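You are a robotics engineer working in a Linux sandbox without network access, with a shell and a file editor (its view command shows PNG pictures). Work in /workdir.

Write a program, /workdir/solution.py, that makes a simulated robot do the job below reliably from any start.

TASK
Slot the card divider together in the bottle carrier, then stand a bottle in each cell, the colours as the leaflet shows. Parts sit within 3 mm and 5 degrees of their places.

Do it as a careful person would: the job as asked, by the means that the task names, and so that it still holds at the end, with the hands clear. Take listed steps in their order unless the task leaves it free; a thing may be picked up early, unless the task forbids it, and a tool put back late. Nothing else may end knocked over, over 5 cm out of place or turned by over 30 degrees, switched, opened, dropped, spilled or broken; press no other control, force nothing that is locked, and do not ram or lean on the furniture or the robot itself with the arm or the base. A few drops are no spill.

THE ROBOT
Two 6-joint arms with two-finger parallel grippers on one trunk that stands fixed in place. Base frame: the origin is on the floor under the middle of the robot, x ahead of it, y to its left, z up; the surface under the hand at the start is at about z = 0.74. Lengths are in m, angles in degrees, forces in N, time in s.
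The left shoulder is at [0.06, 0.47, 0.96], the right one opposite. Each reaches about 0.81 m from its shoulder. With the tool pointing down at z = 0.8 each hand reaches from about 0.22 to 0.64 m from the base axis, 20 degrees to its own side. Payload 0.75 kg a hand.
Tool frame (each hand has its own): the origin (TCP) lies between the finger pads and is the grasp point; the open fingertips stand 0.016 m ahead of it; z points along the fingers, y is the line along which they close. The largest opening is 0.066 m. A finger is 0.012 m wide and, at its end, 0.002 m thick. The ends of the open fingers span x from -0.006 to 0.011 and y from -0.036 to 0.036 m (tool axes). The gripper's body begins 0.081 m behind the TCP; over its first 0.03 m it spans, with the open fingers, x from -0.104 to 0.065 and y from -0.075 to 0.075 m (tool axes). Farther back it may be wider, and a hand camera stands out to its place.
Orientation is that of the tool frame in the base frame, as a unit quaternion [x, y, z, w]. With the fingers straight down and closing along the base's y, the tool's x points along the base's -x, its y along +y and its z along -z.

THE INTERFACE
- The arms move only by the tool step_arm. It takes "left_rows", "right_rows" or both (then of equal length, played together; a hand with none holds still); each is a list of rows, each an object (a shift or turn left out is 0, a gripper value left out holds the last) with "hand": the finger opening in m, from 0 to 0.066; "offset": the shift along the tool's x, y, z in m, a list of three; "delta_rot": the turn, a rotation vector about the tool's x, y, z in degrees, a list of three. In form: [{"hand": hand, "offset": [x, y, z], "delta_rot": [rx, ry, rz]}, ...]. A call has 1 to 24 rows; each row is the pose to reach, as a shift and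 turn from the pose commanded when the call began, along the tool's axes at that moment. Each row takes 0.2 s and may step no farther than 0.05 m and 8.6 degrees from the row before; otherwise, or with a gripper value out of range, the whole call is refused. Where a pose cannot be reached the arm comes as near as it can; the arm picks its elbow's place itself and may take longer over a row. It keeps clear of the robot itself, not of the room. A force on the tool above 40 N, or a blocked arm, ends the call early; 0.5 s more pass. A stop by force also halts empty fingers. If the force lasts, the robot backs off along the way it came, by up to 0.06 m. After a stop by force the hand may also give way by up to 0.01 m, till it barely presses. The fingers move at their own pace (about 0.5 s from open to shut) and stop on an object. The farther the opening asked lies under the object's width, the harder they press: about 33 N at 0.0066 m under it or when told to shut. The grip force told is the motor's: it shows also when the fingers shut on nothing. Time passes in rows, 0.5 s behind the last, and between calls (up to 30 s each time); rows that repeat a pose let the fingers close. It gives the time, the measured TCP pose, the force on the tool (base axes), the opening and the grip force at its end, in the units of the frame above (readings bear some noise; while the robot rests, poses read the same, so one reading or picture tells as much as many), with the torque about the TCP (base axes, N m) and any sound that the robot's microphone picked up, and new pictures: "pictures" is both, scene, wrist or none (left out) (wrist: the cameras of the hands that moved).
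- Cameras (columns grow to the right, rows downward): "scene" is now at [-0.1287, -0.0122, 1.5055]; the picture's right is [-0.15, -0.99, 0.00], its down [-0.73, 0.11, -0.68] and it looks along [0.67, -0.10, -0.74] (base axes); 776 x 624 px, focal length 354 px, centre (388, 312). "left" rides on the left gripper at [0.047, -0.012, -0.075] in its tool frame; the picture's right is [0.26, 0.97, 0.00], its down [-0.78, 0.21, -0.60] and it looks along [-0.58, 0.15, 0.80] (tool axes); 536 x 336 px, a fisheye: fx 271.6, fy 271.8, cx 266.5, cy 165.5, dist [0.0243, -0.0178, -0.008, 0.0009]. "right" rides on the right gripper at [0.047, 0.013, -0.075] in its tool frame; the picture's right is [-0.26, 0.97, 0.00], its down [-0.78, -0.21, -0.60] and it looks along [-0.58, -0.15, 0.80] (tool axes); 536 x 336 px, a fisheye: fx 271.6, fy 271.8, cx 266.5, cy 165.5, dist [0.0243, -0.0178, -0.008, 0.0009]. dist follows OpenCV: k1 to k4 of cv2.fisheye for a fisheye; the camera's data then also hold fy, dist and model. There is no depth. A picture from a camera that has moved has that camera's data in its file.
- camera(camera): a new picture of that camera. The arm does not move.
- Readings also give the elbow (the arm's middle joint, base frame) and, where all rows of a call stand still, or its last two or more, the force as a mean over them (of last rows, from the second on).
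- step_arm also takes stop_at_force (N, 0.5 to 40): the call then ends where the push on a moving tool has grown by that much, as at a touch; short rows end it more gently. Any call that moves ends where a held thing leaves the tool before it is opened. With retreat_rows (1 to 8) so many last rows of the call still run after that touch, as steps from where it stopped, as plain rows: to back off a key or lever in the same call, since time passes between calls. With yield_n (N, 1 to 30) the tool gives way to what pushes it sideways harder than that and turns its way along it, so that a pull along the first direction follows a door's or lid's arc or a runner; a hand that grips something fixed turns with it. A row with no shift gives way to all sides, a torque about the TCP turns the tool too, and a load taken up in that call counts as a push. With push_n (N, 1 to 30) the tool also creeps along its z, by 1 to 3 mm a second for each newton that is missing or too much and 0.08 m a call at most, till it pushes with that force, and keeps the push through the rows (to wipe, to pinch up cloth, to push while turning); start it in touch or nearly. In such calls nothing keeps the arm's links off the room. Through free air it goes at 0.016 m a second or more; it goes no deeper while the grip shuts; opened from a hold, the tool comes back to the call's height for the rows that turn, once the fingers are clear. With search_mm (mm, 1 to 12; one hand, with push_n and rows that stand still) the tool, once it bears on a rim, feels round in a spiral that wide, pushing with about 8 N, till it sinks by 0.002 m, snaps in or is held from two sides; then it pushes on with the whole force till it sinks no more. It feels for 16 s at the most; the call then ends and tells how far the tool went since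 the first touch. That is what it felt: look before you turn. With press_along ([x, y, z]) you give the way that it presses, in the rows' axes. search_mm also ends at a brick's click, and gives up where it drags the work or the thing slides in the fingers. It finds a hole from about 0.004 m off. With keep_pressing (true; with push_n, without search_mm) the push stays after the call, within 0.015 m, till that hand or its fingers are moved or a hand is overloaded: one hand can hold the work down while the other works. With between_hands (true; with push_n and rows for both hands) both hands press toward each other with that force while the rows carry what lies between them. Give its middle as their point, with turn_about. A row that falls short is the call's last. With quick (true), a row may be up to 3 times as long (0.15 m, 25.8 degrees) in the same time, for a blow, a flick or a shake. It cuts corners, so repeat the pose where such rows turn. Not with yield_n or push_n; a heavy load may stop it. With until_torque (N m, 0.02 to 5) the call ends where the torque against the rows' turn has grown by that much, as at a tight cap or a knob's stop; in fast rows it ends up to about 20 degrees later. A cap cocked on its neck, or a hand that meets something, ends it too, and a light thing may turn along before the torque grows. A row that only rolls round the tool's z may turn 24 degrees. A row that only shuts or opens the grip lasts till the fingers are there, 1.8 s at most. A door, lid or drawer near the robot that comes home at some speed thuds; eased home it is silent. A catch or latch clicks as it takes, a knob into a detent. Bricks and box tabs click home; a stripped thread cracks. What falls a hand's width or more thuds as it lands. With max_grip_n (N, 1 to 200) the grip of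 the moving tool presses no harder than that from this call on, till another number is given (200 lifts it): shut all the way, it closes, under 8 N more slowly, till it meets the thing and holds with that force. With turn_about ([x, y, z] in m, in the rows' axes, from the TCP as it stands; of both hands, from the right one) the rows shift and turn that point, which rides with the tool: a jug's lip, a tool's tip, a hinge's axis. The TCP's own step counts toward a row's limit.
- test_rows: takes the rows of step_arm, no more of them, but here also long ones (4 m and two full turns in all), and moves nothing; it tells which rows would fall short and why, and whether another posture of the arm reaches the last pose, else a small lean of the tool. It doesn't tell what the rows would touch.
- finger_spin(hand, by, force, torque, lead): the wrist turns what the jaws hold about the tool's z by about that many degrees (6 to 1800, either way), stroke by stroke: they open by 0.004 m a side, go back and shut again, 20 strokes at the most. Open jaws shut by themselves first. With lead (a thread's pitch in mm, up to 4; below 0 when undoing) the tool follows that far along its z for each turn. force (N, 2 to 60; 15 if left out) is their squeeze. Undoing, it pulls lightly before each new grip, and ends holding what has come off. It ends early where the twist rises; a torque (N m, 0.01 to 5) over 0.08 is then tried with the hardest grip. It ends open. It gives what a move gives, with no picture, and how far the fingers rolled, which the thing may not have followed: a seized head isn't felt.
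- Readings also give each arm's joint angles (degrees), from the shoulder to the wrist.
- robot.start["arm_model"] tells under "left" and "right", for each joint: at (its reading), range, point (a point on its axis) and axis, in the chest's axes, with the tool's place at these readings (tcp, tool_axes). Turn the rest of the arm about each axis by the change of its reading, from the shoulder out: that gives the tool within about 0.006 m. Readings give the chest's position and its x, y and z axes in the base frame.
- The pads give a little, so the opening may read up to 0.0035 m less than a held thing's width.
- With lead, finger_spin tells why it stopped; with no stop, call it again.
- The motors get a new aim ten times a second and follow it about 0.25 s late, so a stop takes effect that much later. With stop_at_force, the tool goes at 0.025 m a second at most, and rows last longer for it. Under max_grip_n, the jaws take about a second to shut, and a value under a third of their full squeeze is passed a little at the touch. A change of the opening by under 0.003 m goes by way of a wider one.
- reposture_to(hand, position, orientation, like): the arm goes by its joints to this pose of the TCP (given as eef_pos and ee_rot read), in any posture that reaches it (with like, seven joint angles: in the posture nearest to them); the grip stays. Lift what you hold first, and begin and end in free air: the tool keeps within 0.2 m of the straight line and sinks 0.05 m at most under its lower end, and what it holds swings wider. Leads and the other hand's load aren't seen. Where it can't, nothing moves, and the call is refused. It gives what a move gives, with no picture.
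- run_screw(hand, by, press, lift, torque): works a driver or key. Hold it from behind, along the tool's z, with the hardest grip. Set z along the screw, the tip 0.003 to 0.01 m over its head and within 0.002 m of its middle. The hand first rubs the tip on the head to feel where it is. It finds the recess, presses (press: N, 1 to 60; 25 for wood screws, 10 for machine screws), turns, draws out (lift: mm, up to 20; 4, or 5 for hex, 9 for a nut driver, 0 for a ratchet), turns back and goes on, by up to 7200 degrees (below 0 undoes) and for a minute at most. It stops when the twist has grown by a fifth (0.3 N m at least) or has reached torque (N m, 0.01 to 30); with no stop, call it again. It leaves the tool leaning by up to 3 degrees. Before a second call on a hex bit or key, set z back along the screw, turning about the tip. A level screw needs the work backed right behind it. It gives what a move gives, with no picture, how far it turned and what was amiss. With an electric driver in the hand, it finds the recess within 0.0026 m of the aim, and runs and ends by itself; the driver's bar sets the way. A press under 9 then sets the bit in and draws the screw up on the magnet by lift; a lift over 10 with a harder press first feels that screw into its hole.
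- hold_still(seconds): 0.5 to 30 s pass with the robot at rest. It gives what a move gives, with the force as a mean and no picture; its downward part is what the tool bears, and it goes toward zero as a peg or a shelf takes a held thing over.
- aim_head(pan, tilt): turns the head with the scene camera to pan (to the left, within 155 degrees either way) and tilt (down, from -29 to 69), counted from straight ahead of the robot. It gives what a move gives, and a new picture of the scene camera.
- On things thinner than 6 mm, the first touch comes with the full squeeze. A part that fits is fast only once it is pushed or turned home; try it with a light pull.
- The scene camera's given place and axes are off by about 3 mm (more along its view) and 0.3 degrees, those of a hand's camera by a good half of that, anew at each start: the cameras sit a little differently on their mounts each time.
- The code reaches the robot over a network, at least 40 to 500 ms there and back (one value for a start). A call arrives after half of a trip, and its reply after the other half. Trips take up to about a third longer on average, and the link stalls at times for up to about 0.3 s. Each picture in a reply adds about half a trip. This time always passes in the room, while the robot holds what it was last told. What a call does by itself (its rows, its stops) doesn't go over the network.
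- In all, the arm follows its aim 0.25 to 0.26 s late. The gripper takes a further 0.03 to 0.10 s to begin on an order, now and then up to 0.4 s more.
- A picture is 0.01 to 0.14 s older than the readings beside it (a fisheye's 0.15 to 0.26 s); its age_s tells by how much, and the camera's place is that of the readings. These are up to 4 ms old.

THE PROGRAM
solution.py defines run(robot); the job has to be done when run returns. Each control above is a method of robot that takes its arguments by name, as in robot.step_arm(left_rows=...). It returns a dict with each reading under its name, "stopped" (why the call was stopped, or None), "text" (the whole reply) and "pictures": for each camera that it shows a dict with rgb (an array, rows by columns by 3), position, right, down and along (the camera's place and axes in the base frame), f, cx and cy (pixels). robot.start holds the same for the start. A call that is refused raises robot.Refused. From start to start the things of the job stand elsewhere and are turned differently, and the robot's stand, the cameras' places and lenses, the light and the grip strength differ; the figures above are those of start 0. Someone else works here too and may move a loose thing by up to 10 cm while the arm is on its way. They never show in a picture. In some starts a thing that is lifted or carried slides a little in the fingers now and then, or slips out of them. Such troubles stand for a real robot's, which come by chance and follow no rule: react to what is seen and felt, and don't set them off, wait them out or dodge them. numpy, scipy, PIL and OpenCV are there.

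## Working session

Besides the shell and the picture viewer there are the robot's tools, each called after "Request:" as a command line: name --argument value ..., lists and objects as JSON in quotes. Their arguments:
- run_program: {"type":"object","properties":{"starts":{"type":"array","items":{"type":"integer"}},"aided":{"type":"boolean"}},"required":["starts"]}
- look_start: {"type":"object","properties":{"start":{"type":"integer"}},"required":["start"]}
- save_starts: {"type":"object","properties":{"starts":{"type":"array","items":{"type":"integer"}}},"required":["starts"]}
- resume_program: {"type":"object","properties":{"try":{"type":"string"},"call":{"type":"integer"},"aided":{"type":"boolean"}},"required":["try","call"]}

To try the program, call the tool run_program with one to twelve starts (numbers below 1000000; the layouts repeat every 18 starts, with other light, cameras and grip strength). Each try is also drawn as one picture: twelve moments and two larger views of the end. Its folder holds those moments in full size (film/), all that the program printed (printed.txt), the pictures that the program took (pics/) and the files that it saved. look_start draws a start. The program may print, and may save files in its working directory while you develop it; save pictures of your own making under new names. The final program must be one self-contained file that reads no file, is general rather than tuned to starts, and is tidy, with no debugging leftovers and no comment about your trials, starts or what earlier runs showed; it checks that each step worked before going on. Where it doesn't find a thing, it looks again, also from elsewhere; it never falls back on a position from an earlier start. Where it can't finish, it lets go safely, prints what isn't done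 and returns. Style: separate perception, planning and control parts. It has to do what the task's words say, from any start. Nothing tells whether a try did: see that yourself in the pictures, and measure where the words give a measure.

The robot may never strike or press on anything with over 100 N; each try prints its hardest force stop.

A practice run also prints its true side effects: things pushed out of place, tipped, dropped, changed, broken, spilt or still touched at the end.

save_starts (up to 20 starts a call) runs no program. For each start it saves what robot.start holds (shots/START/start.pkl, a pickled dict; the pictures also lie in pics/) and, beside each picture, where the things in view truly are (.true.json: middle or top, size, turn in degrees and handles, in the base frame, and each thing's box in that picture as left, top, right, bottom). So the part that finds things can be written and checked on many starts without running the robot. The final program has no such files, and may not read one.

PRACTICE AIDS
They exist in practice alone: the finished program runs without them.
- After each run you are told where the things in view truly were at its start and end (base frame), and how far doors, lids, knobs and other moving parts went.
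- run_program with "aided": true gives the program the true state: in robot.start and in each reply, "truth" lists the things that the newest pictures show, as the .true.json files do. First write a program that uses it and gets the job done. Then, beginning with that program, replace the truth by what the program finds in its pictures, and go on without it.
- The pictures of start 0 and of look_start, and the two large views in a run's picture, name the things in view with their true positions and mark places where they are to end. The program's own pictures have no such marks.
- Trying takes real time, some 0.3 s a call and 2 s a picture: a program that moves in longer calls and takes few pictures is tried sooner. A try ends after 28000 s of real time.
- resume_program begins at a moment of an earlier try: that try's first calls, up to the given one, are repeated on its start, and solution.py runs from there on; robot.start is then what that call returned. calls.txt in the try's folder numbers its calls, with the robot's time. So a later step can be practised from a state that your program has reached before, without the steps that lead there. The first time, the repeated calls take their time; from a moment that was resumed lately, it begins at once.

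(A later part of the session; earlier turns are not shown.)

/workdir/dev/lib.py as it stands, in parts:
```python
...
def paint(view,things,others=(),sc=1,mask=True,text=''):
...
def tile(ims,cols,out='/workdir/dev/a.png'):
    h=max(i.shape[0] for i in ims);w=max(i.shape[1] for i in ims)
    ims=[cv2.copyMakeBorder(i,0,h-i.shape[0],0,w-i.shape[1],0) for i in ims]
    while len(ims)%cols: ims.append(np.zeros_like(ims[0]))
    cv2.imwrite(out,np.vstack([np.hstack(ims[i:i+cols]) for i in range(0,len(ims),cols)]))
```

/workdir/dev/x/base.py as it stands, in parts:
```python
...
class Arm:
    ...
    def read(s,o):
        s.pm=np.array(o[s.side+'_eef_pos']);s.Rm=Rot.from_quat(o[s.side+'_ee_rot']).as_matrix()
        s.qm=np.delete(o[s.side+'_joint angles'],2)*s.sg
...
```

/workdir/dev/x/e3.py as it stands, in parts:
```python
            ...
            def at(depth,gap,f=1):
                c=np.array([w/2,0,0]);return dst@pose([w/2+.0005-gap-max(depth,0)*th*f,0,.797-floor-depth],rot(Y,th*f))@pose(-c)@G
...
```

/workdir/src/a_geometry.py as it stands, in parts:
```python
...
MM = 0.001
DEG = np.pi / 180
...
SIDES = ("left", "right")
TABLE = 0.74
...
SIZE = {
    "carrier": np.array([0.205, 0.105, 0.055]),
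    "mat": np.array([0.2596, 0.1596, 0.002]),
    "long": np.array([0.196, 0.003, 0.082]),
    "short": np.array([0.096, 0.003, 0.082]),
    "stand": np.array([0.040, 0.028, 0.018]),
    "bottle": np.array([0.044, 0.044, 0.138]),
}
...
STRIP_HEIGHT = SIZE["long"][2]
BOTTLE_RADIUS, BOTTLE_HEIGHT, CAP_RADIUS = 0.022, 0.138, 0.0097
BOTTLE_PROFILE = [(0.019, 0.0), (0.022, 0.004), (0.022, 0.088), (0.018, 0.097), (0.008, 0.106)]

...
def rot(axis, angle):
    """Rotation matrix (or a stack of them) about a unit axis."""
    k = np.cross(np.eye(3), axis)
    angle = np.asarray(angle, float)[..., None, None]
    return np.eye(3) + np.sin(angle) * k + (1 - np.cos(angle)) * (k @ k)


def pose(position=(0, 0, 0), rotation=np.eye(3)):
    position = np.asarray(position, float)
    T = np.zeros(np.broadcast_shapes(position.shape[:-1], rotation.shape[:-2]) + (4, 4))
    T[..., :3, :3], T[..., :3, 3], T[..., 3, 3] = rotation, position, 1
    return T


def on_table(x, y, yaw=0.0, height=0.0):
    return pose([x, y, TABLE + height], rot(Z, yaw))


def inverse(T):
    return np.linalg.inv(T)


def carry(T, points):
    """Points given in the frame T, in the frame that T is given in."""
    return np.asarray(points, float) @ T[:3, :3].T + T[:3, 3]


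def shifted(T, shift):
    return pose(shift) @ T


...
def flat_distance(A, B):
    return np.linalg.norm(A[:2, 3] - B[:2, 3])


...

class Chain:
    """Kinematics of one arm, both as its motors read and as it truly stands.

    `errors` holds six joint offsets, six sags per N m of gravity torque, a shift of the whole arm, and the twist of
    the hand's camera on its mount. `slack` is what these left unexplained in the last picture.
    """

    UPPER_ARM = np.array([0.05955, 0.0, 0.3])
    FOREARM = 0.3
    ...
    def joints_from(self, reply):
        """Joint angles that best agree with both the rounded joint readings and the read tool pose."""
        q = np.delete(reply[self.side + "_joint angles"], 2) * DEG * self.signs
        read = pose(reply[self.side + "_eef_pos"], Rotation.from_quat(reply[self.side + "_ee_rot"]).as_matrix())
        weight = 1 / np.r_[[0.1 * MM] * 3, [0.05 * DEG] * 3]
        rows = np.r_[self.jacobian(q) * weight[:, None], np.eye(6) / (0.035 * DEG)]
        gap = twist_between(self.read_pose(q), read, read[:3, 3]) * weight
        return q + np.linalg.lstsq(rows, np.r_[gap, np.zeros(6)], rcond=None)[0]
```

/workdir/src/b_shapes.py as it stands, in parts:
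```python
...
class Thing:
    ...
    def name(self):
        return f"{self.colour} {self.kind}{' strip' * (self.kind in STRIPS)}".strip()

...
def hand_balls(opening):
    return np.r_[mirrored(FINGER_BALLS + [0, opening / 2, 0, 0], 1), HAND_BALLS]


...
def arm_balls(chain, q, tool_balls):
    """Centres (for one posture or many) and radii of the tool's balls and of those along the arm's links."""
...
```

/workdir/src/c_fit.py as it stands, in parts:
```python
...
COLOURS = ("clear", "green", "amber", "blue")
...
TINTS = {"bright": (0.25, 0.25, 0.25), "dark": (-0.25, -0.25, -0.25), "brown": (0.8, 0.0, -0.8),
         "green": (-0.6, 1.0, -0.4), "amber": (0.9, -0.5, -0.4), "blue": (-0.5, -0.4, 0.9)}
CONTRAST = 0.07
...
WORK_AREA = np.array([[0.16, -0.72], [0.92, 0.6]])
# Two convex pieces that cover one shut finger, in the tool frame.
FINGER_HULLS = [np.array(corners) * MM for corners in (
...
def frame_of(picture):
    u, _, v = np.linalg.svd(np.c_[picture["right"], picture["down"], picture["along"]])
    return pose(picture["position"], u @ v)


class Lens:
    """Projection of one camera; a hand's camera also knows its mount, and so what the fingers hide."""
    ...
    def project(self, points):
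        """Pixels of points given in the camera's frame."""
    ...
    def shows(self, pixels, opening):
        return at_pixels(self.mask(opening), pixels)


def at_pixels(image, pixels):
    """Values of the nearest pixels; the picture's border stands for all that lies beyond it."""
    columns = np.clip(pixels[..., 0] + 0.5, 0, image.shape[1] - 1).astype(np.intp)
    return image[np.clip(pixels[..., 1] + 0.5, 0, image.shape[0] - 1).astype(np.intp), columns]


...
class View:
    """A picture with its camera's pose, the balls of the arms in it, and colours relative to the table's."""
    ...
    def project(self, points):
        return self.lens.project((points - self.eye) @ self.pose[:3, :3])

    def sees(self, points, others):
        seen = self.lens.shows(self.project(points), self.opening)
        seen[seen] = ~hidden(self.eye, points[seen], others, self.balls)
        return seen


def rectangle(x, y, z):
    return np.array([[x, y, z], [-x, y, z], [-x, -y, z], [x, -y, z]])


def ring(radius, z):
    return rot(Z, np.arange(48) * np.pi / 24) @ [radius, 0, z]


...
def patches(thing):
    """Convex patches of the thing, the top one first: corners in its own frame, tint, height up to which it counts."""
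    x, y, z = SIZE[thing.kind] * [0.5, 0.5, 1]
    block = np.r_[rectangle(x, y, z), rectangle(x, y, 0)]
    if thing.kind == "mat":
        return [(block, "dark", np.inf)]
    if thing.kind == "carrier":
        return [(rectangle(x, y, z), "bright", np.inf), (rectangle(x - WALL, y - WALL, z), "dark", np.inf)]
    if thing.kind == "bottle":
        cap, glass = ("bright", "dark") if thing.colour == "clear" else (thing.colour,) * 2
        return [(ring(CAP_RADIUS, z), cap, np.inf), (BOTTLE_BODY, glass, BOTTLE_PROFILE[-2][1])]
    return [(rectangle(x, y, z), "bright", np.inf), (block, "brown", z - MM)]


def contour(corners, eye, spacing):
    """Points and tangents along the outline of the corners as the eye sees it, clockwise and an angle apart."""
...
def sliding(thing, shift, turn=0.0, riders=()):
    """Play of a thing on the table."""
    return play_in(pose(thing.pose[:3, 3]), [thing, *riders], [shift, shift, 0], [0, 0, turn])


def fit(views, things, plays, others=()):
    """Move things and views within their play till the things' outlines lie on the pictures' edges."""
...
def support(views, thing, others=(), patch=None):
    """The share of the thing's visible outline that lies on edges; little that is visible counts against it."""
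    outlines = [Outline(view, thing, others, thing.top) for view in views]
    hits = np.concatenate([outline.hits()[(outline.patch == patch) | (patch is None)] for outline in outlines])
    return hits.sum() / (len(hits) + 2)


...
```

View /workdir/dev/a.png

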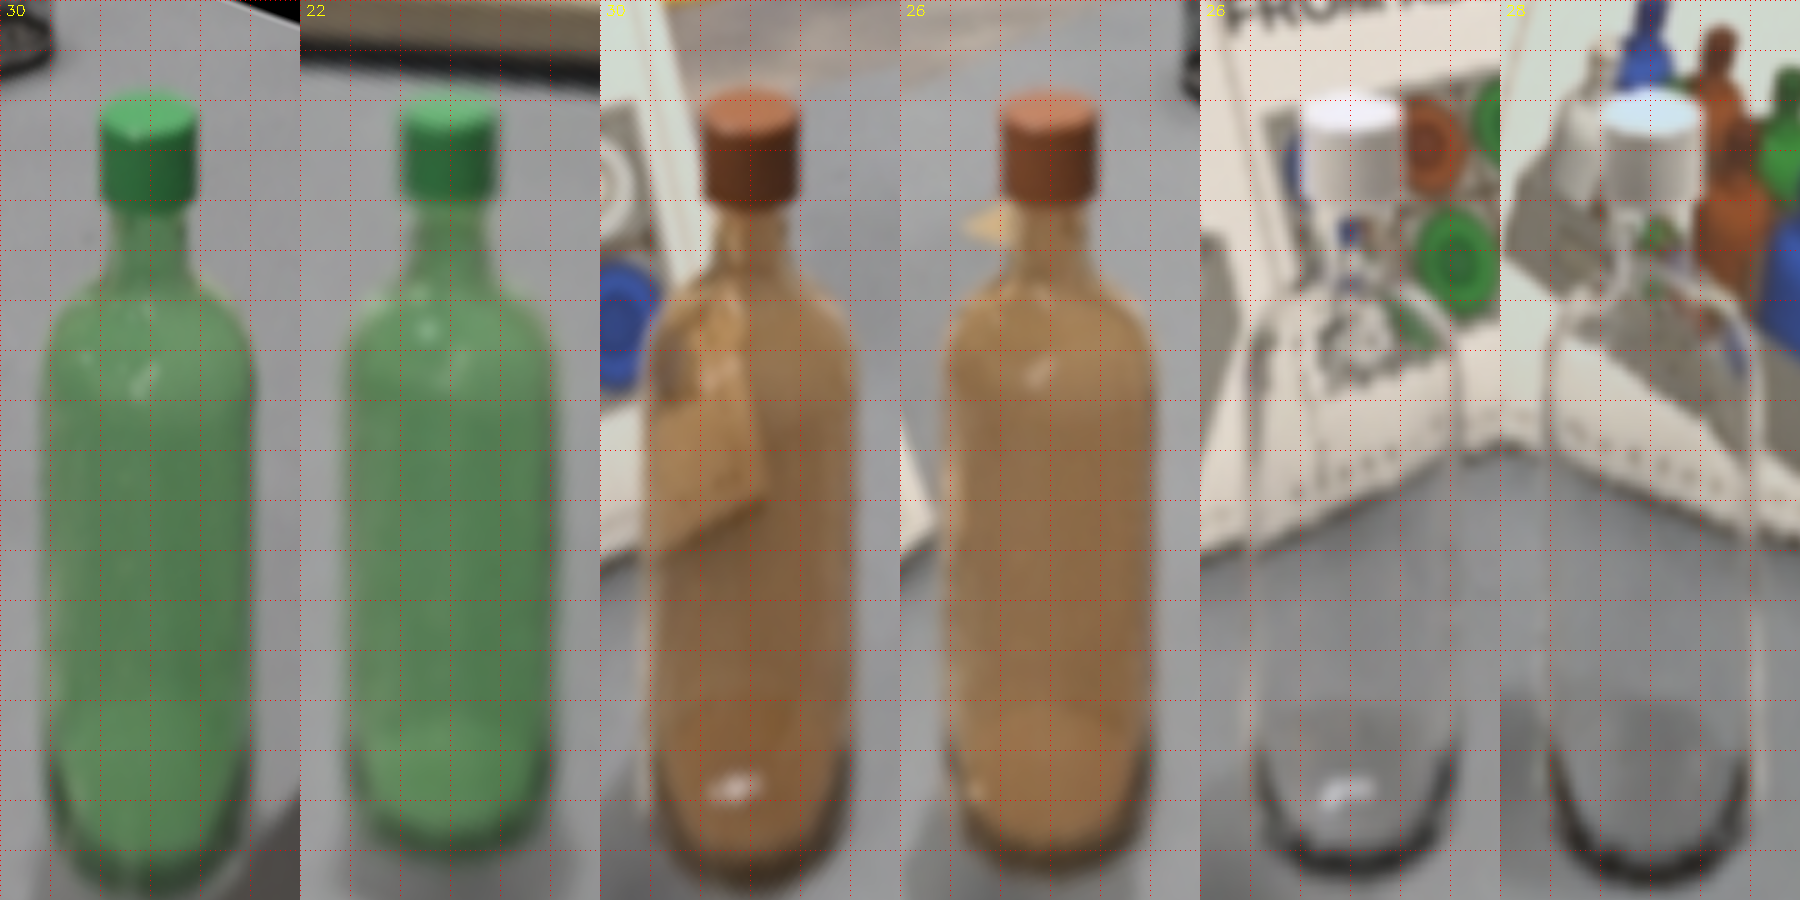

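```bash
cd /workdir && python3 - <<'E'
s=open('src/a_geometry.py').read()
s=s.replace("0.022, 0.138, 0.0097","0.021, 0.138, 0.0103").replace("[0.044, 0.044, 0.138]","[0.042, 0.042, 0.138]")
s=s.replace("[(0.019, 0.0), (0.022, 0.004), (0.022, 0.088), (0.018, 0.097), (0.008, 0.106)]","[(0.019, 0.0), (0.021, 0.002), (0.021, 0.088), (0.0165, 0.099), (0.008, 0.107)]")
s=s.replace("[0.1 * MM] * 3, [0.05 * DEG] * 3","[0.2 * MM] * 3, [0.05 * DEG] * 3")
open('src/a_geometry.py','w').write(s)
E
python3 dev/t3.py; cat > dev/t6.py <<'E'
from lib import *
for i in range(18):
    for f in glob.glob(f'shots/{i}/pics/*.true.json'):
        for t in json.load(open(f))['things']:
            if t['name'] not in('long divider strip','short divider strip','miniature bottle','bottle carrier'):print(i,t)
cal=pickle.load(open('dev/cal0.pkl','rb'));log=pickle.load(open('runs/003_start0/log.pkl','rb'));P=dict(pickle.load(open('dev/poses3.pkl','rb')))
print([t for t in pickle.load(open('runs/008_start0/log.pkl','rb'))[7]['truth'] if t['name']=='leaflet'])
V=[View(log[k]['pictures'][log[k]['cmd'][0]]['rgb'],cal[log[k]['cmd'][0]].lens,P[k],None,.066) for k in(5,39,45)]
p=[o['pictures']['scene'] for o in log if 'scene' in o['pictures']][-1];V.append(View(p['rgb'],Lens(p),frame_of(p),None))
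def rect(v,z,g):
    T=on_table(z[0],0,z[1]*DEG)@pose(rotation=rot(X,z[2]*DEG));uv=v.project(carry(T,g)).astype(np.float32);return cv2.remap(v.colours,uv[...,0],uv[...,1],1),v.lens.shows(uv,v.opening)
b,a=np.mgrid[.14:.0:-.002,-.05:.22:.002];g=np.stack([a,b,a*0],-1)
def cost(z):
    R=[rect(v,z,g) for v in V];t=0
    for (i,m),(j,n) in itertools.combinations(R,2):t-=np.corrcoef(i[m&n].ravel(),j[m&n].ravel())[0,1]
    return t
from scipy.optimize import minimize
z=min(([x,-89,l] for x in np.arange(.68,.76,.01) for l in(50,55,60,65,70,75)),key=cost);r=minimize(cost,z,method='Nelder-Mead',options=dict(initial_simplex=np.r_[[z],z+np.diag([.005,1,2])],maxfev=120));print(r.x*[1000,1,1],r.fun)
b,a=np.mgrid[.32:-.02:-.0005,-.24:.24:.0005];g=np.stack([a,b,a*0],-1);ims=[]
for v in V[1],V[3]:
    im=np.clip(rect(v,r.x,g)[0]*150,0,255).astype(np.uint8)[...,::-1].copy();im[::40,::4]=(0,0,255);im[::4,::40]=(0,0,255);ims.append(im)
tile(ims,2)
E
python3 dev/t6.py
```

```text
5 [0.98 0.97 0.82 0.94 0.96 0.92] err [0.72 0.   0.72] 2.6 2 car [ 0.06 -0.18] inhand [-0.06  0.29 -2.08 -0.49  0.1   0.03] 0.07
17 [0.95 0.92 0.94 0.99 0.96 0.76] err [-1.57 -0.1  -0.19] 0.7 1 car [-0.39 -0.36] inhand [ 1.08 -0.14  2.89 -0.04 -0.5   0.14] 0.07
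20 [0.94 0.96 0.95 0.98 0.96 0.68] err [-1.56 -0.69  1.15] 4.8 5 car [0.24 0.5 ] inhand [ 0.75 -0.22  2.41 -0.01 -0.5   0.19] 0.07
32 [0.98 0.82 0.98 0.97 0.96 0.72] err [-2.12 -0.81  2.18] 1.1 1 car [-0.45  0.59] inhand [ 2.86 -0.36  2.69  0.07 -1.03  0.22] 0.07
35 [0.97 0.81 0.97 0.98 0.96 0.72] err [-0.46  0.34  0.47] 4.5 4 car [-0.34  0.44] inhand [ 4.59 -0.06  3.89 -0.07 -1.03  0.11] 0.08
47 [0.58 0.75 0.91 0.87 0.96 0.77] err [-0.18 -0.35  1.51] 1.1 1 car [-0.2 -0.2] inhand [ 5.23 -0.1   3.77 -0.1  -0.94  0.23] 0.10
64 [0.96 0.73 0.49] err [-2.9  -2.96 -3.43] 3.3 1 car [-0.15 -0.58] inhand [-0.38  0.62  0.22 -2.86  0.96  0.02]
77 [0.87 0.71 0.74] err [-1.2  -0.38 -0.88] 0.3 1 car [-0.21 -0.95] inhand [-0.11  0.78  2.7  -0.21 -0.42  0.01]
90 [0.86 0.9  0.6 ] err [-1.09 -0.28 -1.86] 0.5 1 car [-0.29 -0.28] inhand [-0.26 -0.62  1.15 -0.81 -0.1   0.  ]
59 0.6546116 [ 0.92 -0.6   0.  ] [-0.3  -0.01 -0.59 -0.03  0.09  0.  ]
72 0.9027671 [ 0.97 -0.72  0.  ] [-0.17 -0.01 -0.93  0.01  0.15  0.  ]
9 {'name': 'gripper bell', 'centre': [0.498, -1.046, 0.775], 'size': [0.055, 0.055, 0.07], 'yaw': -90.0, 'tilt': 0, 'foot_top_z': [0.74, 0.81]}
9 {'name': 'buffer ring', 'centre': [0.415, -1.046, 0.744], 'size': [0.04, 0.038, 0.008], 'yaw': -90.0, 'tilt': 0, 'foot_top_z': [0.74, 0.748]}
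9 {'name': 'gripper bell', 'centre': [0.498, -1.132, 0.775], 'size': [0.055, 0.055, 0.07], 'yaw': -90.0, 'tilt': 0, 'foot_top_z': [0.74, 0.81]}
9 {'name': 'gripper bell', 'centre': [0.498, -1.046, 0.775], 'size': [0.055, 0.055, 0.07], 'yaw': -90.0, 'tilt': 0, 'foot_top_z': [0.74, 0.81], 'box': [50, 141, 103, 204]}
9 {'name': 'buffer ring', 'centre': [0.415, -1.046, 0.744], 'size': [0.04, 0.038, 0.008], 'yaw': -90.0, 'tilt': 0, 'foot_top_z': [0.74, 0.748], 'box': [44, 94, 72, 128]}
9 {'name': 'gripper bell', 'centre': [0.498, -1.132, 0.775], 'size': [0.055, 0.055, 0.07], 'yaw': -90.0, 'tilt': 0, 'foot_top_z': [0.74, 0.81], 'box': [19, 156, 62, 212]}
9 {'name': 'gripper bell', 'centre': [0.498, -1.046, 0.775], 'size': [0.055, 0.055, 0.07], 'yaw': -90.0, 'tilt': 0, 'foot_top_z': [0.74, 0.81]}
9 {'name': 'buffer ring', 'centre': [0.415, -1.046, 0.744], 'size': [0.04, 0.038, 0.008], 'yaw': -90.0, 'tilt': 0, 'foot_top_z': [0.74, 0.748]}
9 {'name': 'gripper bell', 'centre': [0.498, -1.132, 0.775], 'size': [0.055, 0.055, 0.07], 'yaw': -90.0, 'tilt': 0, 'foot_top_z': [0.74, 0.81]}
13 {'name': 'buffer ring', 'centre': [0.465, -1.046, 0.744], 'size': [0.04, 0.038, 0.008], 'yaw': -90.0, 'tilt': 0, 'foot_top_z': [0.74, 0.748], 'box': [697, 342, 714, 353]}
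13 {'name': 'buffer ring', 'centre': [0.465, -1.046, 0.744], 'size': [0.04, 0.038, 0.008], 'yaw': -90.0, 'tilt': 0, 'foot_top_z': [0.74, 0.748], 'box': [61, 183, 82, 203]}
13 {'name': 'buffer ring', 'centre': [0.465, -1.046, 0.744], 'size': [0.04, 0.038, 0.008], 'yaw': -90.0, 'tilt': 0, 'foot_top_z': [0.74, 0.748]}
[{'name': 'leaflet', 'centre': [0.795, -0.004, 0.873], 'size': [0.42, 0.193, 0.265], 'yaw': -89.0, 'tilt': 0, 'foot_top_z': [0.74, 1.005]}]
[686.5  -90.37  57.01] -4.294308319529117
```

View /workdir/dev/a.png

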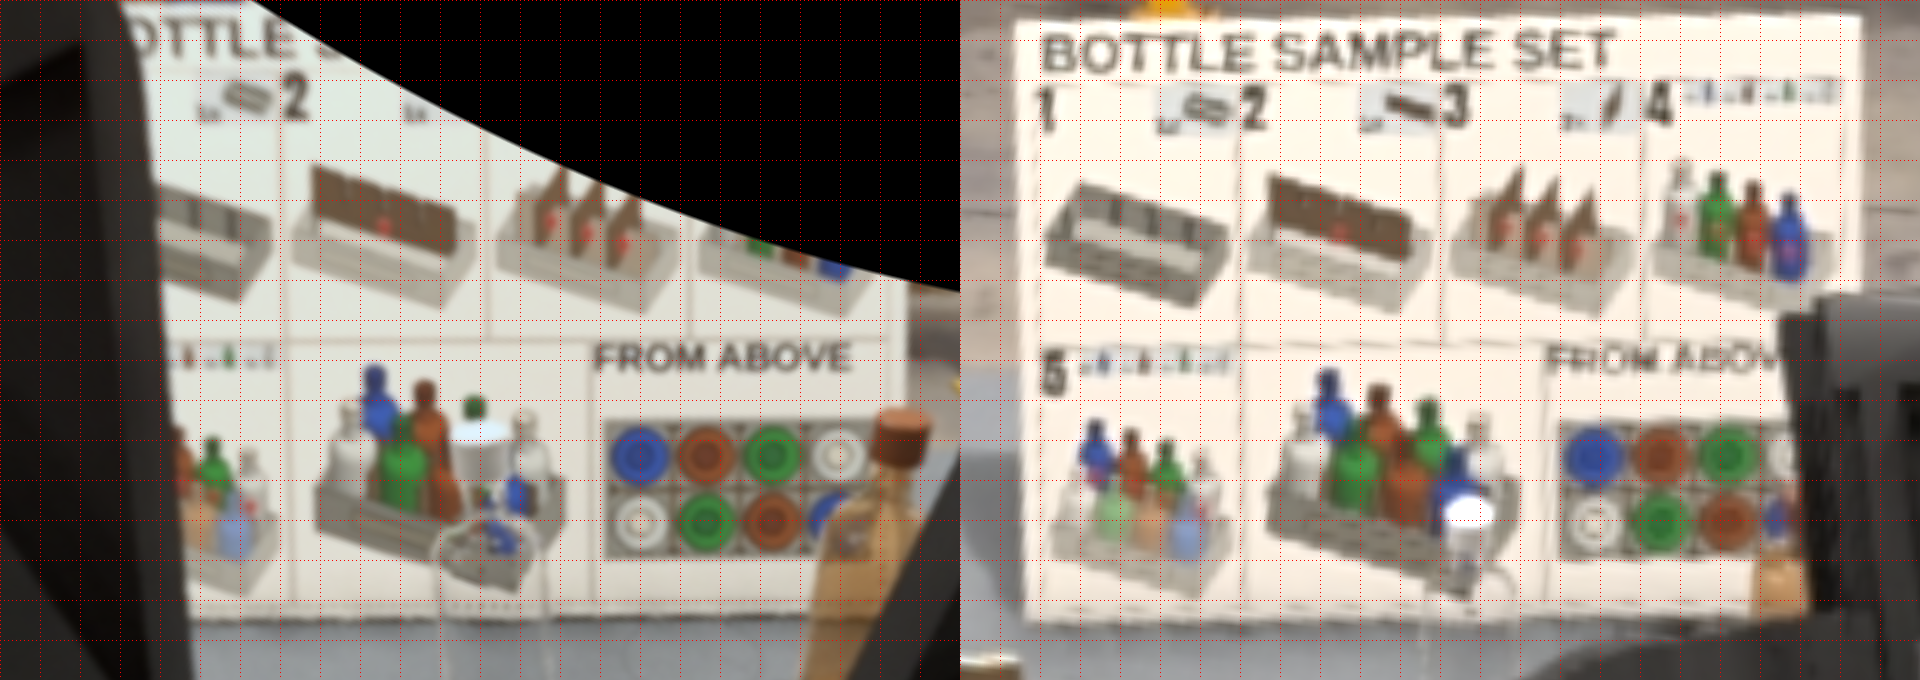

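```bash
cd /workdir && df -h . | tail -1 && python3 - <<'E'
s=open('src/a_geometry.py').read()
s=s.replace('''    "bottle": np.array([0.042, 0.042, 0.138]),
''','''    "bottle": np.array([0.042, 0.042, 0.138]),
    "leaflet": np.array([0.420, 0.002, 0.297]),
''')
open('src/a_geometry.py','w').write(s)
s=open('src/c_fit.py').read()
s=s.replace('''    if thing.kind == "carrier":
        return [(rect''','''    if thing.kind == "leaflet":
        return [(block, "bright", np.inf), (PLAN_MIDDLE + rectangle(0.068, 0.035, 0)[:, [0, 2, 1]], "dark", np.inf)]
    if thing.kind == "carrier":
        return [(rect''')
s=s.replace('''# Two convex pieces''','''# The leaflet leans back, and its view of the filled carrier from above is at its lower right.
LEAFLET_LEAN, PLAN_MIDDLE, PLAN_PITCH = 30 * DEG, np.array([0.128, 0, 0.065]), 0.033
# Two convex pieces''')
open('src/c_fit.py','w').write(s)
E
cat > src/d_survey.py <<'E'


# ======================================================================================================================
# Perception: finding the things and reading the leaflet
# ======================================================================================================================

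GRID = 0.002


def colour_votes(views, points, others):
    """How many sightings of the points show each of the bottles' colours."""
    seen = np.concatenate([at_pixels(view.colours, view.project(points[view.sees(points, others)])) for view in views])
    tinge = seen @ np.transpose([TINTS[colour] for colour in COLOURS[1:]]) / (seen.mean(1, keepdims=True) + 0.05)
    return np.bincount(np.c_[np.full(len(seen), 0.25), tinge].argmax(1), minlength=len(COLOURS))


def cap_colour(views, bottle, others):
    votes = colour_votes(views, carry(bottle.pose, ring(CAP_RADIUS / 2, BOTTLE_HEIGHT)),
                         [other for other in others if other is not bottle])
    return COLOURS[votes.argmax()] if votes.any() else None


class Level:
    """The edges of several views laid on one level plane, in which the tops of standing things are matched."""

    def __init__(self, views, height, others, area=WORK_AREA):
        axes = [np.arange(low, high, GRID) for low, high in area.T]
        self.spots = np.stack(np.broadcast_arrays(axes[0][:, None], axes[1], height), -1)
        self.layers = []
        for view in views:
            sparse = self.spots[1::3, 1::3]
            seen = view.sees(sparse.reshape(-1, 3), others).reshape(sparse.shape[:2])
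            seen = cv2.resize(np.float32(seen), self.spots.shape[1::-1])
            self.layers.append((view, np.float32(view.project(self.spots)), seen))

    def matches(self, model, turns, count):
        """Copies of the model where its top fits best, tried at so many turns within a half turn."""
        corners, tint, _ = patches(model)[0]
        slopes, cover = 0, 0
        for view, pixels, seen in self.layers:
            slope = np.array(np.gradient(cv2.remap(view.tints[list(TINTS).index(tint)], pixels, None, cv2.INTER_LINEAR)))
            slopes, cover = slopes + seen * slope / (np.hypot(*slope) + CONTRAST), cover + seen
        points, tangents = contour(corners, 10 * Z, 0.05 * GRID)
        if model.kind == "carrier":
            inner = contour(patches(model)[1][0], 10 * Z, 0.05 * GRID)
            points, tangents = np.r_[points, inner[0]], np.r_[tangents, -inner[1]]
        yaws, scores = np.arange(turns) * np.pi / turns, []
        for turn in rot(Z, yaws):
            cells, inward = np.rint(points @ turn.T / GRID).astype(int)[:, :2], np.cross(tangents, Z) @ turn.T
            half = np.abs(cells).max(0)
            kernels = np.zeros((*(2 * half + 1), 3), np.float32)
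            np.add.at(kernels, tuple((cells + half).T), (inward + Z) / len(points))
            along_x, along_y, seen = (cv2.filter2D(image, -1, kernels[..., k], borderType=cv2.BORDER_CONSTANT)
                                      for k, image in enumerate((*slopes, cover)))
            scores.append((along_x + along_y) / (seen + 0.5))
        best = np.max(scores, axis=0)
        peaks = np.argwhere(best == maximum_filter(best, 15))
        return [replace(model, pose=on_table(*self.spots[i, j, :2], yaws[np.argmax([s[i, j] for s in scores])],
                                             model.pose[2, 3] - TABLE))
                for i, j in peaks[np.argsort(-best[tuple(peaks.T)])[:count]]]


def confirm(views, candidates, others, least):
    """Fit each candidate where it stands; those with enough support, the best first."""
    rated = []
    for thing in candidates:
        fit(views, [thing], [sliding(thing, 3 * MM, 2 * DEG * (thing.kind != "bottle"))], others)
        rated.append((likeness(views, thing, others), thing))
    return [thing for rating, thing in sorted(rated, key=lambda pair: -pair[0]) if rating >= least]


def likeness(views, thing, others):
    """How well the views agree that the thing is where its pose says, from 0 to 1."""
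    if thing.kind == "bottle" and cap_colour(views, thing, others) != thing.colour:
        return 0.0
    top, rest = (support(views, thing, others, patch) for patch in (0, 1))
    return top if thing.colour == "clear" else (top + rest) / 2


def apart(candidates, distance):
    """The candidates without those that stand within the distance of an earlier one."""
    kept = []
    for thing in candidates:
        if all(flat_distance(thing.pose, other.pose) > distance for other in kept):
            kept.append(thing)
    return kept


def find_carrier(views):
    """The carrier, its x axis toward the robot's right, or None."""
    model = Thing("carrier", on_table(0, 0, height=SIZE["mat"][2]))
    for carrier in confirm(views, Level(views, model.top[2], []).matches(model, 60, 4), [], 0.55):
        if carrier.pose[1, 0] > 0:
            carrier.pose = carrier.pose @ HALF_TURN
        return carrier
    return None


def find_mat(views, carrier):
    mat = Thing("mat", shifted(carrier.pose, -Z * SIZE["mat"][2]))
    fit(views, [mat], [sliding(mat, 0.015, 4 * DEG)], [carrier])
    return mat if support(views, mat, [carrier]) > 0.5 else None


def find_strips(views, kinds, others, area=WORK_AREA):
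    """Standing strips, at most one for each entry of kinds."""
    level, found = Level(views, TABLE + STRIP_HEIGHT, others, area), []
    for kind, turns in (("long", 60), ("short", 36)):
        if kind in kinds:
            candidates = level.matches(Thing(kind, on_table(0, 0)), turns, 6 + 3 * kinds.count(kind))
            candidates = [strip for strip in candidates if not overlaps(strip, others + found)]
            found += apart(confirm(views, candidates, others + found, 0.55), 0.025)[:kinds.count(kind)]
    return found


def find_bottles(views, colours, others, area=WORK_AREA):
    """Standing bottles, at most one for each entry of colours."""
    level, found = Level(views, TABLE + BOTTLE_HEIGHT, others, area), []
    for colour in sorted(set(colours), key=COLOURS.index, reverse=True):
        candidates = level.matches(Thing("bottle", on_table(0, 0), colour), 1, 4 + colours.count(colour))
        candidates = [bottle for bottle in candidates if not overlaps(bottle, others + found)]
        found += apart(confirm(views, candidates, others + found, 0.55), 0.04)[:colours.count(colour)]
    return found


def overlaps(thing, others):
    """Whether the middle of the thing lies in or right beside the ground plan of another."""
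    middle = carry(thing.pose, Z * SIZE[thing.kind][2] / 2)
    return any((np.abs(carry(inverse(other.pose), middle)[:2]) < SIZE[other.kind][:2] / 2 + 0.01).all()
               for other in others if other.kind not in ("mat", "stand"))


def find_leaflet(views):
    guesses = [Thing("leaflet", on_table(x, y, -np.pi / 2, 0.008) @ pose(rotation=rot(X, -LEAFLET_LEAN)))
               for x in (0.62, 0.72, 0.82) for y in (-0.24, -0.08, 0.08, 0.24)]
    for shift, turn, kept in ((0.045, 8 * DEG, 3), (0.01, 3 * DEG, 1)):
        for leaflet in guesses:
            fit(views, [leaflet], [sliding(leaflet, shift, turn)])
        guesses = sorted(guesses, key=lambda leaflet: -likeness(views, leaflet, []))[:kept]
    return guesses[0] if likeness(views, guesses[0], []) > 0.5 else None


def read_leaflet(views, leaflet, others):
    """The colours of the cells, the front row first and each from the left; None unless all are plain to see."""
    colours = []
    for row, column in itertools.product((-0.5, 0.5), (-1.5, -0.5, 0.5, 1.5)):
        disc = PLAN_MIDDLE + (X * column + Z * row) * PLAN_PITCH + ring(0.27 * PLAN_PITCH, 0)[:, [0, 2, 1]]
        votes = colour_votes(views, carry(leaflet.pose, disc), [other for other in others if other is not leaflet])
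        if votes.max() < max(15, 0.7 * votes.sum()):
            return None
        colours.append(COLOURS[votes.argmax()])
    return colours
E
python3 - <<'E'
s=open('/workdir/src/a_geometry.py').read()
s=s.replace('''class Chain:''','''HALF_TURN = pose(rotation=rot(Z, np.pi))


class Chain:''')
open('/workdir/src/a_geometry.py','w').write(s)
E
cat > dev/t7.py <<'E'
from lib import *
ims=[]
for i in range(18):
    st=pickle.load(open(f'shots/{i}/start.pkl','rb'));tr=json.load(open(f'shots/{i}/pics/000_scene.true.json'))['things'];p=st['pictures']['scene']
    B=[arm_balls(C,C.joints_from(st),hand_balls(.066)) for C in(Chain(s,st) for s in SIDES)];V=[View(p['rgb'],Lens(p),frame_of(p),[np.concatenate(x) for x in zip(*B)])]
    T=[time.time()];c=find_carrier(V);T+=[time.time()];m=c and find_mat(V,c);l=find_leaflet(V);T+=[time.time()];O=[t for t in(c,m,l) if t]
    b=find_bottles(V,list(COLOURS)*2,O);T+=[time.time()];s=find_strips(V,['long']+['short']*3,O+b);T+=[time.time()];A=O+b+s
    e=lambda t:min(np.linalg.norm(t.pose[:2,3]-x['centre'][:2]) for x in tr)/MM
    print(i,np.diff(T).round(1),' '.join('%s:%.2f/%.0f'%(t.name[:3],likeness(V,t,A),e(t)) for t in A if t is not m),l and l.pose[:2,3],l and read_leaflet(V,l,A))
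    if i in(6,9,13,16):ims.append(paint(V[0],A,sc=2,mask=False)[240:900,300:1200])
tile(ims,2)
E
python3 dev/t7.py
```

```text
/dev/vda        252G  1.7G   80G   3% /
0 [3.5 0.8 0.7 5.1] car:0.85/3 lea:0.93/76 blu:0.70/3 blu:0.73/4 amb:0.73/5 amb:0.73/3 gre:0.82/4 gre:0.70/3 cle:0.83/4 cle:0.83/3 lon:0.64/48 sho:0.81/3 sho:0.77/3 sho:0.74/52 [0.7 0. ] None
1 [3.7 0.5 0.6 5. ] car:0.77/5 lea:0.87/151 blu:0.72/8 amb:0.79/8 amb:0.75/7 gre:0.73/6 cle:0.83/6 cle:0.83/171 sho:0.76/4 sho:0.75/4 sho:0.71/5 [0.67 0.06] None
2 [4.1 0.7 0.7 4.7] car:0.81/8 lea:0.63/129 blu:0.79/10 blu:0.77/5 amb:0.74/7 amb:0.72/6 gre:0.72/4 cle:0.83/5 cle:0.83/4 lon:0.62/57 sho:0.79/10 sho:0.78/12 [ 0.75 -0.07] None
3 [3.6 0.6 0.6 4.9] car:0.84/5 lea:0.69/219 blu:0.80/5 blu:0.73/2 amb:0.74/1 gre:0.81/5 gre:0.70/3 cle:0.83/4 cle:0.75/127 lon:0.80/10 sho:0.82/9 sho:0.79/8 sho:0.75/8 [0.69 0.08] ['clear', 'green', 'amber', 'blue', 'blue', 'amber', 'green', 'clear']
4 [3.8 0.4 0.6 4.9] car:0.81/6 lea:0.61/179 amb:0.67/7 gre:0.75/8 gre:0.74/9 cle:0.83/5 cle:0.83/8 lon:0.60/48 sho:0.77/2 sho:0.74/4 [0.69 0.07] None
5 [3.6 0.6 0.7 4.8] car:0.84/8 lea:0.81/132 blu:0.80/8 amb:0.73/7 gre:0.84/8 gre:0.81/6 cle:0.83/10 cle:0.83/168 lon:0.69/58 sho:0.63/7 [0.78 0.06] None
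6 [3.5 0.8 0.7 4.2] car:0.78/8 lea:0.81/203 blu:0.71/6 amb:0.73/10 amb:0.73/8 gre:0.75/7 gre:0.77/10 cle:0.83/8 cle:0.83/10 lon:0.56/58 sho:0.66/9 [0.75 0.08] ['clear', 'green', 'amber', 'blue', 'blue', 'amber', 'green', 'clear']
7 [3.5 0.6 0.7 4.8] car:0.83/7 lea:0.76/140 blu:0.72/5 blu:0.70/5 amb:0.72/5 gre:0.73/4 gre:0.72/8 cle:0.83/4 cle:0.83/6 lon:0.64/56 sho:0.82/54 sho:0.79/9 sho:0.77/8 [ 0.7  -0.05] None
8 [3.2 0.8 0.5 4.1] car:0.82/2 lea:0.87/132 blu:0.70/2 amb:0.81/2 amb:0.70/2 gre:0.73/2 cle:0.83/3 cle:0.83/3 lon:0.80/4 sho:0.81/4 sho:0.75/2 sho:0.72/2 [ 0.68 -0.14] ['clear', 'green', 'amber', 'blue', 'blue', 'amber', 'green', 'clear']
9 [3.  0.6 0.4 3.8] car:0.78/7 lea:0.95/234 blu:0.76/7 blu:0.64/5 amb:0.77/7 amb:0.75/7 gre:0.76/8 gre:0.74/8 cle:0.83/5 cle:0.83/6 sho:0.78/7 sho:0.76/7 sho:0.75/7 [0.7  0.13] ['clear', 'green', 'amber', 'blue', 'blue', 'amber', 'green', 'clear']
10 [2.8 0.4 0.5 3.4] car:0.80/9 lea:0.84/105 blu:0.71/8 blu:0.69/8 amb:0.84/8 amb:0.80/10 gre:0.75/9 gre:0.75/9 cle:0.83/9 cle:0.83/9 lon:0.64/58 sho:0.80/58 sho:0.77/13 sho:0.76/10 [ 0.76 -0.04] None
11 [2.4 0.5 0.4 3.7] car:0.84/11 blu:0.68/8 blu:0.57/7 amb:0.84/13 gre:0.75/11 gre:0.71/9 cle:0.83/13 cle:0.83/13 lon:0.69/62 sho:0.81/13 sho:0.78/12 None None
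12 [2.4 0.6 0.5 3.3] car:0.81/2 lea:0.89/105 blu:0.73/3 amb:0.73/2 amb:0.72/1 gre:0.74/1 gre:0.71/1 cle:0.83/1 cle:0.83/2 lon:0.68/50 sho:0.78/2 sho:0.76/2 sho:0.75/51 [ 0.71 -0.07] ['clear', 'green', 'amber', 'blue', 'blue', 'amber', 'green', 'clear']
13 [2.4 0.4 0.4 3.2] car:0.87/7 lea:0.94/201 blu:0.77/6 blu:0.75/4 amb:0.80/3 amb:0.74/5 gre:0.74/7 gre:0.72/4 cle:0.83/6 cle:0.83/6 lon:0.58/196 sho:0.83/9 sho:0.81/41 sho:0.75/8 [0.7  0.18] ['clear', 'green', 'amber', 'blue', 'blue', 'amber', 'green', 'clear']
14 [2.3 0.4 0.4 3.6] car:0.73/6 lea:0.65/185 amb:0.69/9 gre:0.70/5 cle:0.83/7 cle:0.75/137 sho:0.81/5 sho:0.78/6 sho:0.75/5 [0.67 0.21] None
15 [2.5 0.3 0.4 3.4] car:0.80/5 lea:0.56/96 blu:0.68/4 gre:0.75/6 gre:0.71/5 cle:0.83/78 cle:0.67/86 lon:0.68/55 sho:0.69/7 sho:0.63/7 [0.81 0.07] None
16 [2.7 0.9 0.4 3.2] car:0.78/5 lea:0.91/108 blu:0.73/7 blu:0.68/6 amb:0.72/5 gre:0.75/6 cle:0.83/7 cle:0.83/92 lon:0.56/49 sho:0.80/4 sho:0.78/4 [0.69 0.02] None
17 [2.7 0.3 0.4 4.8] car:0.81/3 lea:0.37/144 blu:0.72/5 blu:0.72/4 amb:0.79/6 gre:0.74/5 gre:0.72/3 cle:0.83/69 cle:0.67/103 sho:0.77/2 sho:0.76/2 sho:0.76/2 [0.74 0.16] None
```

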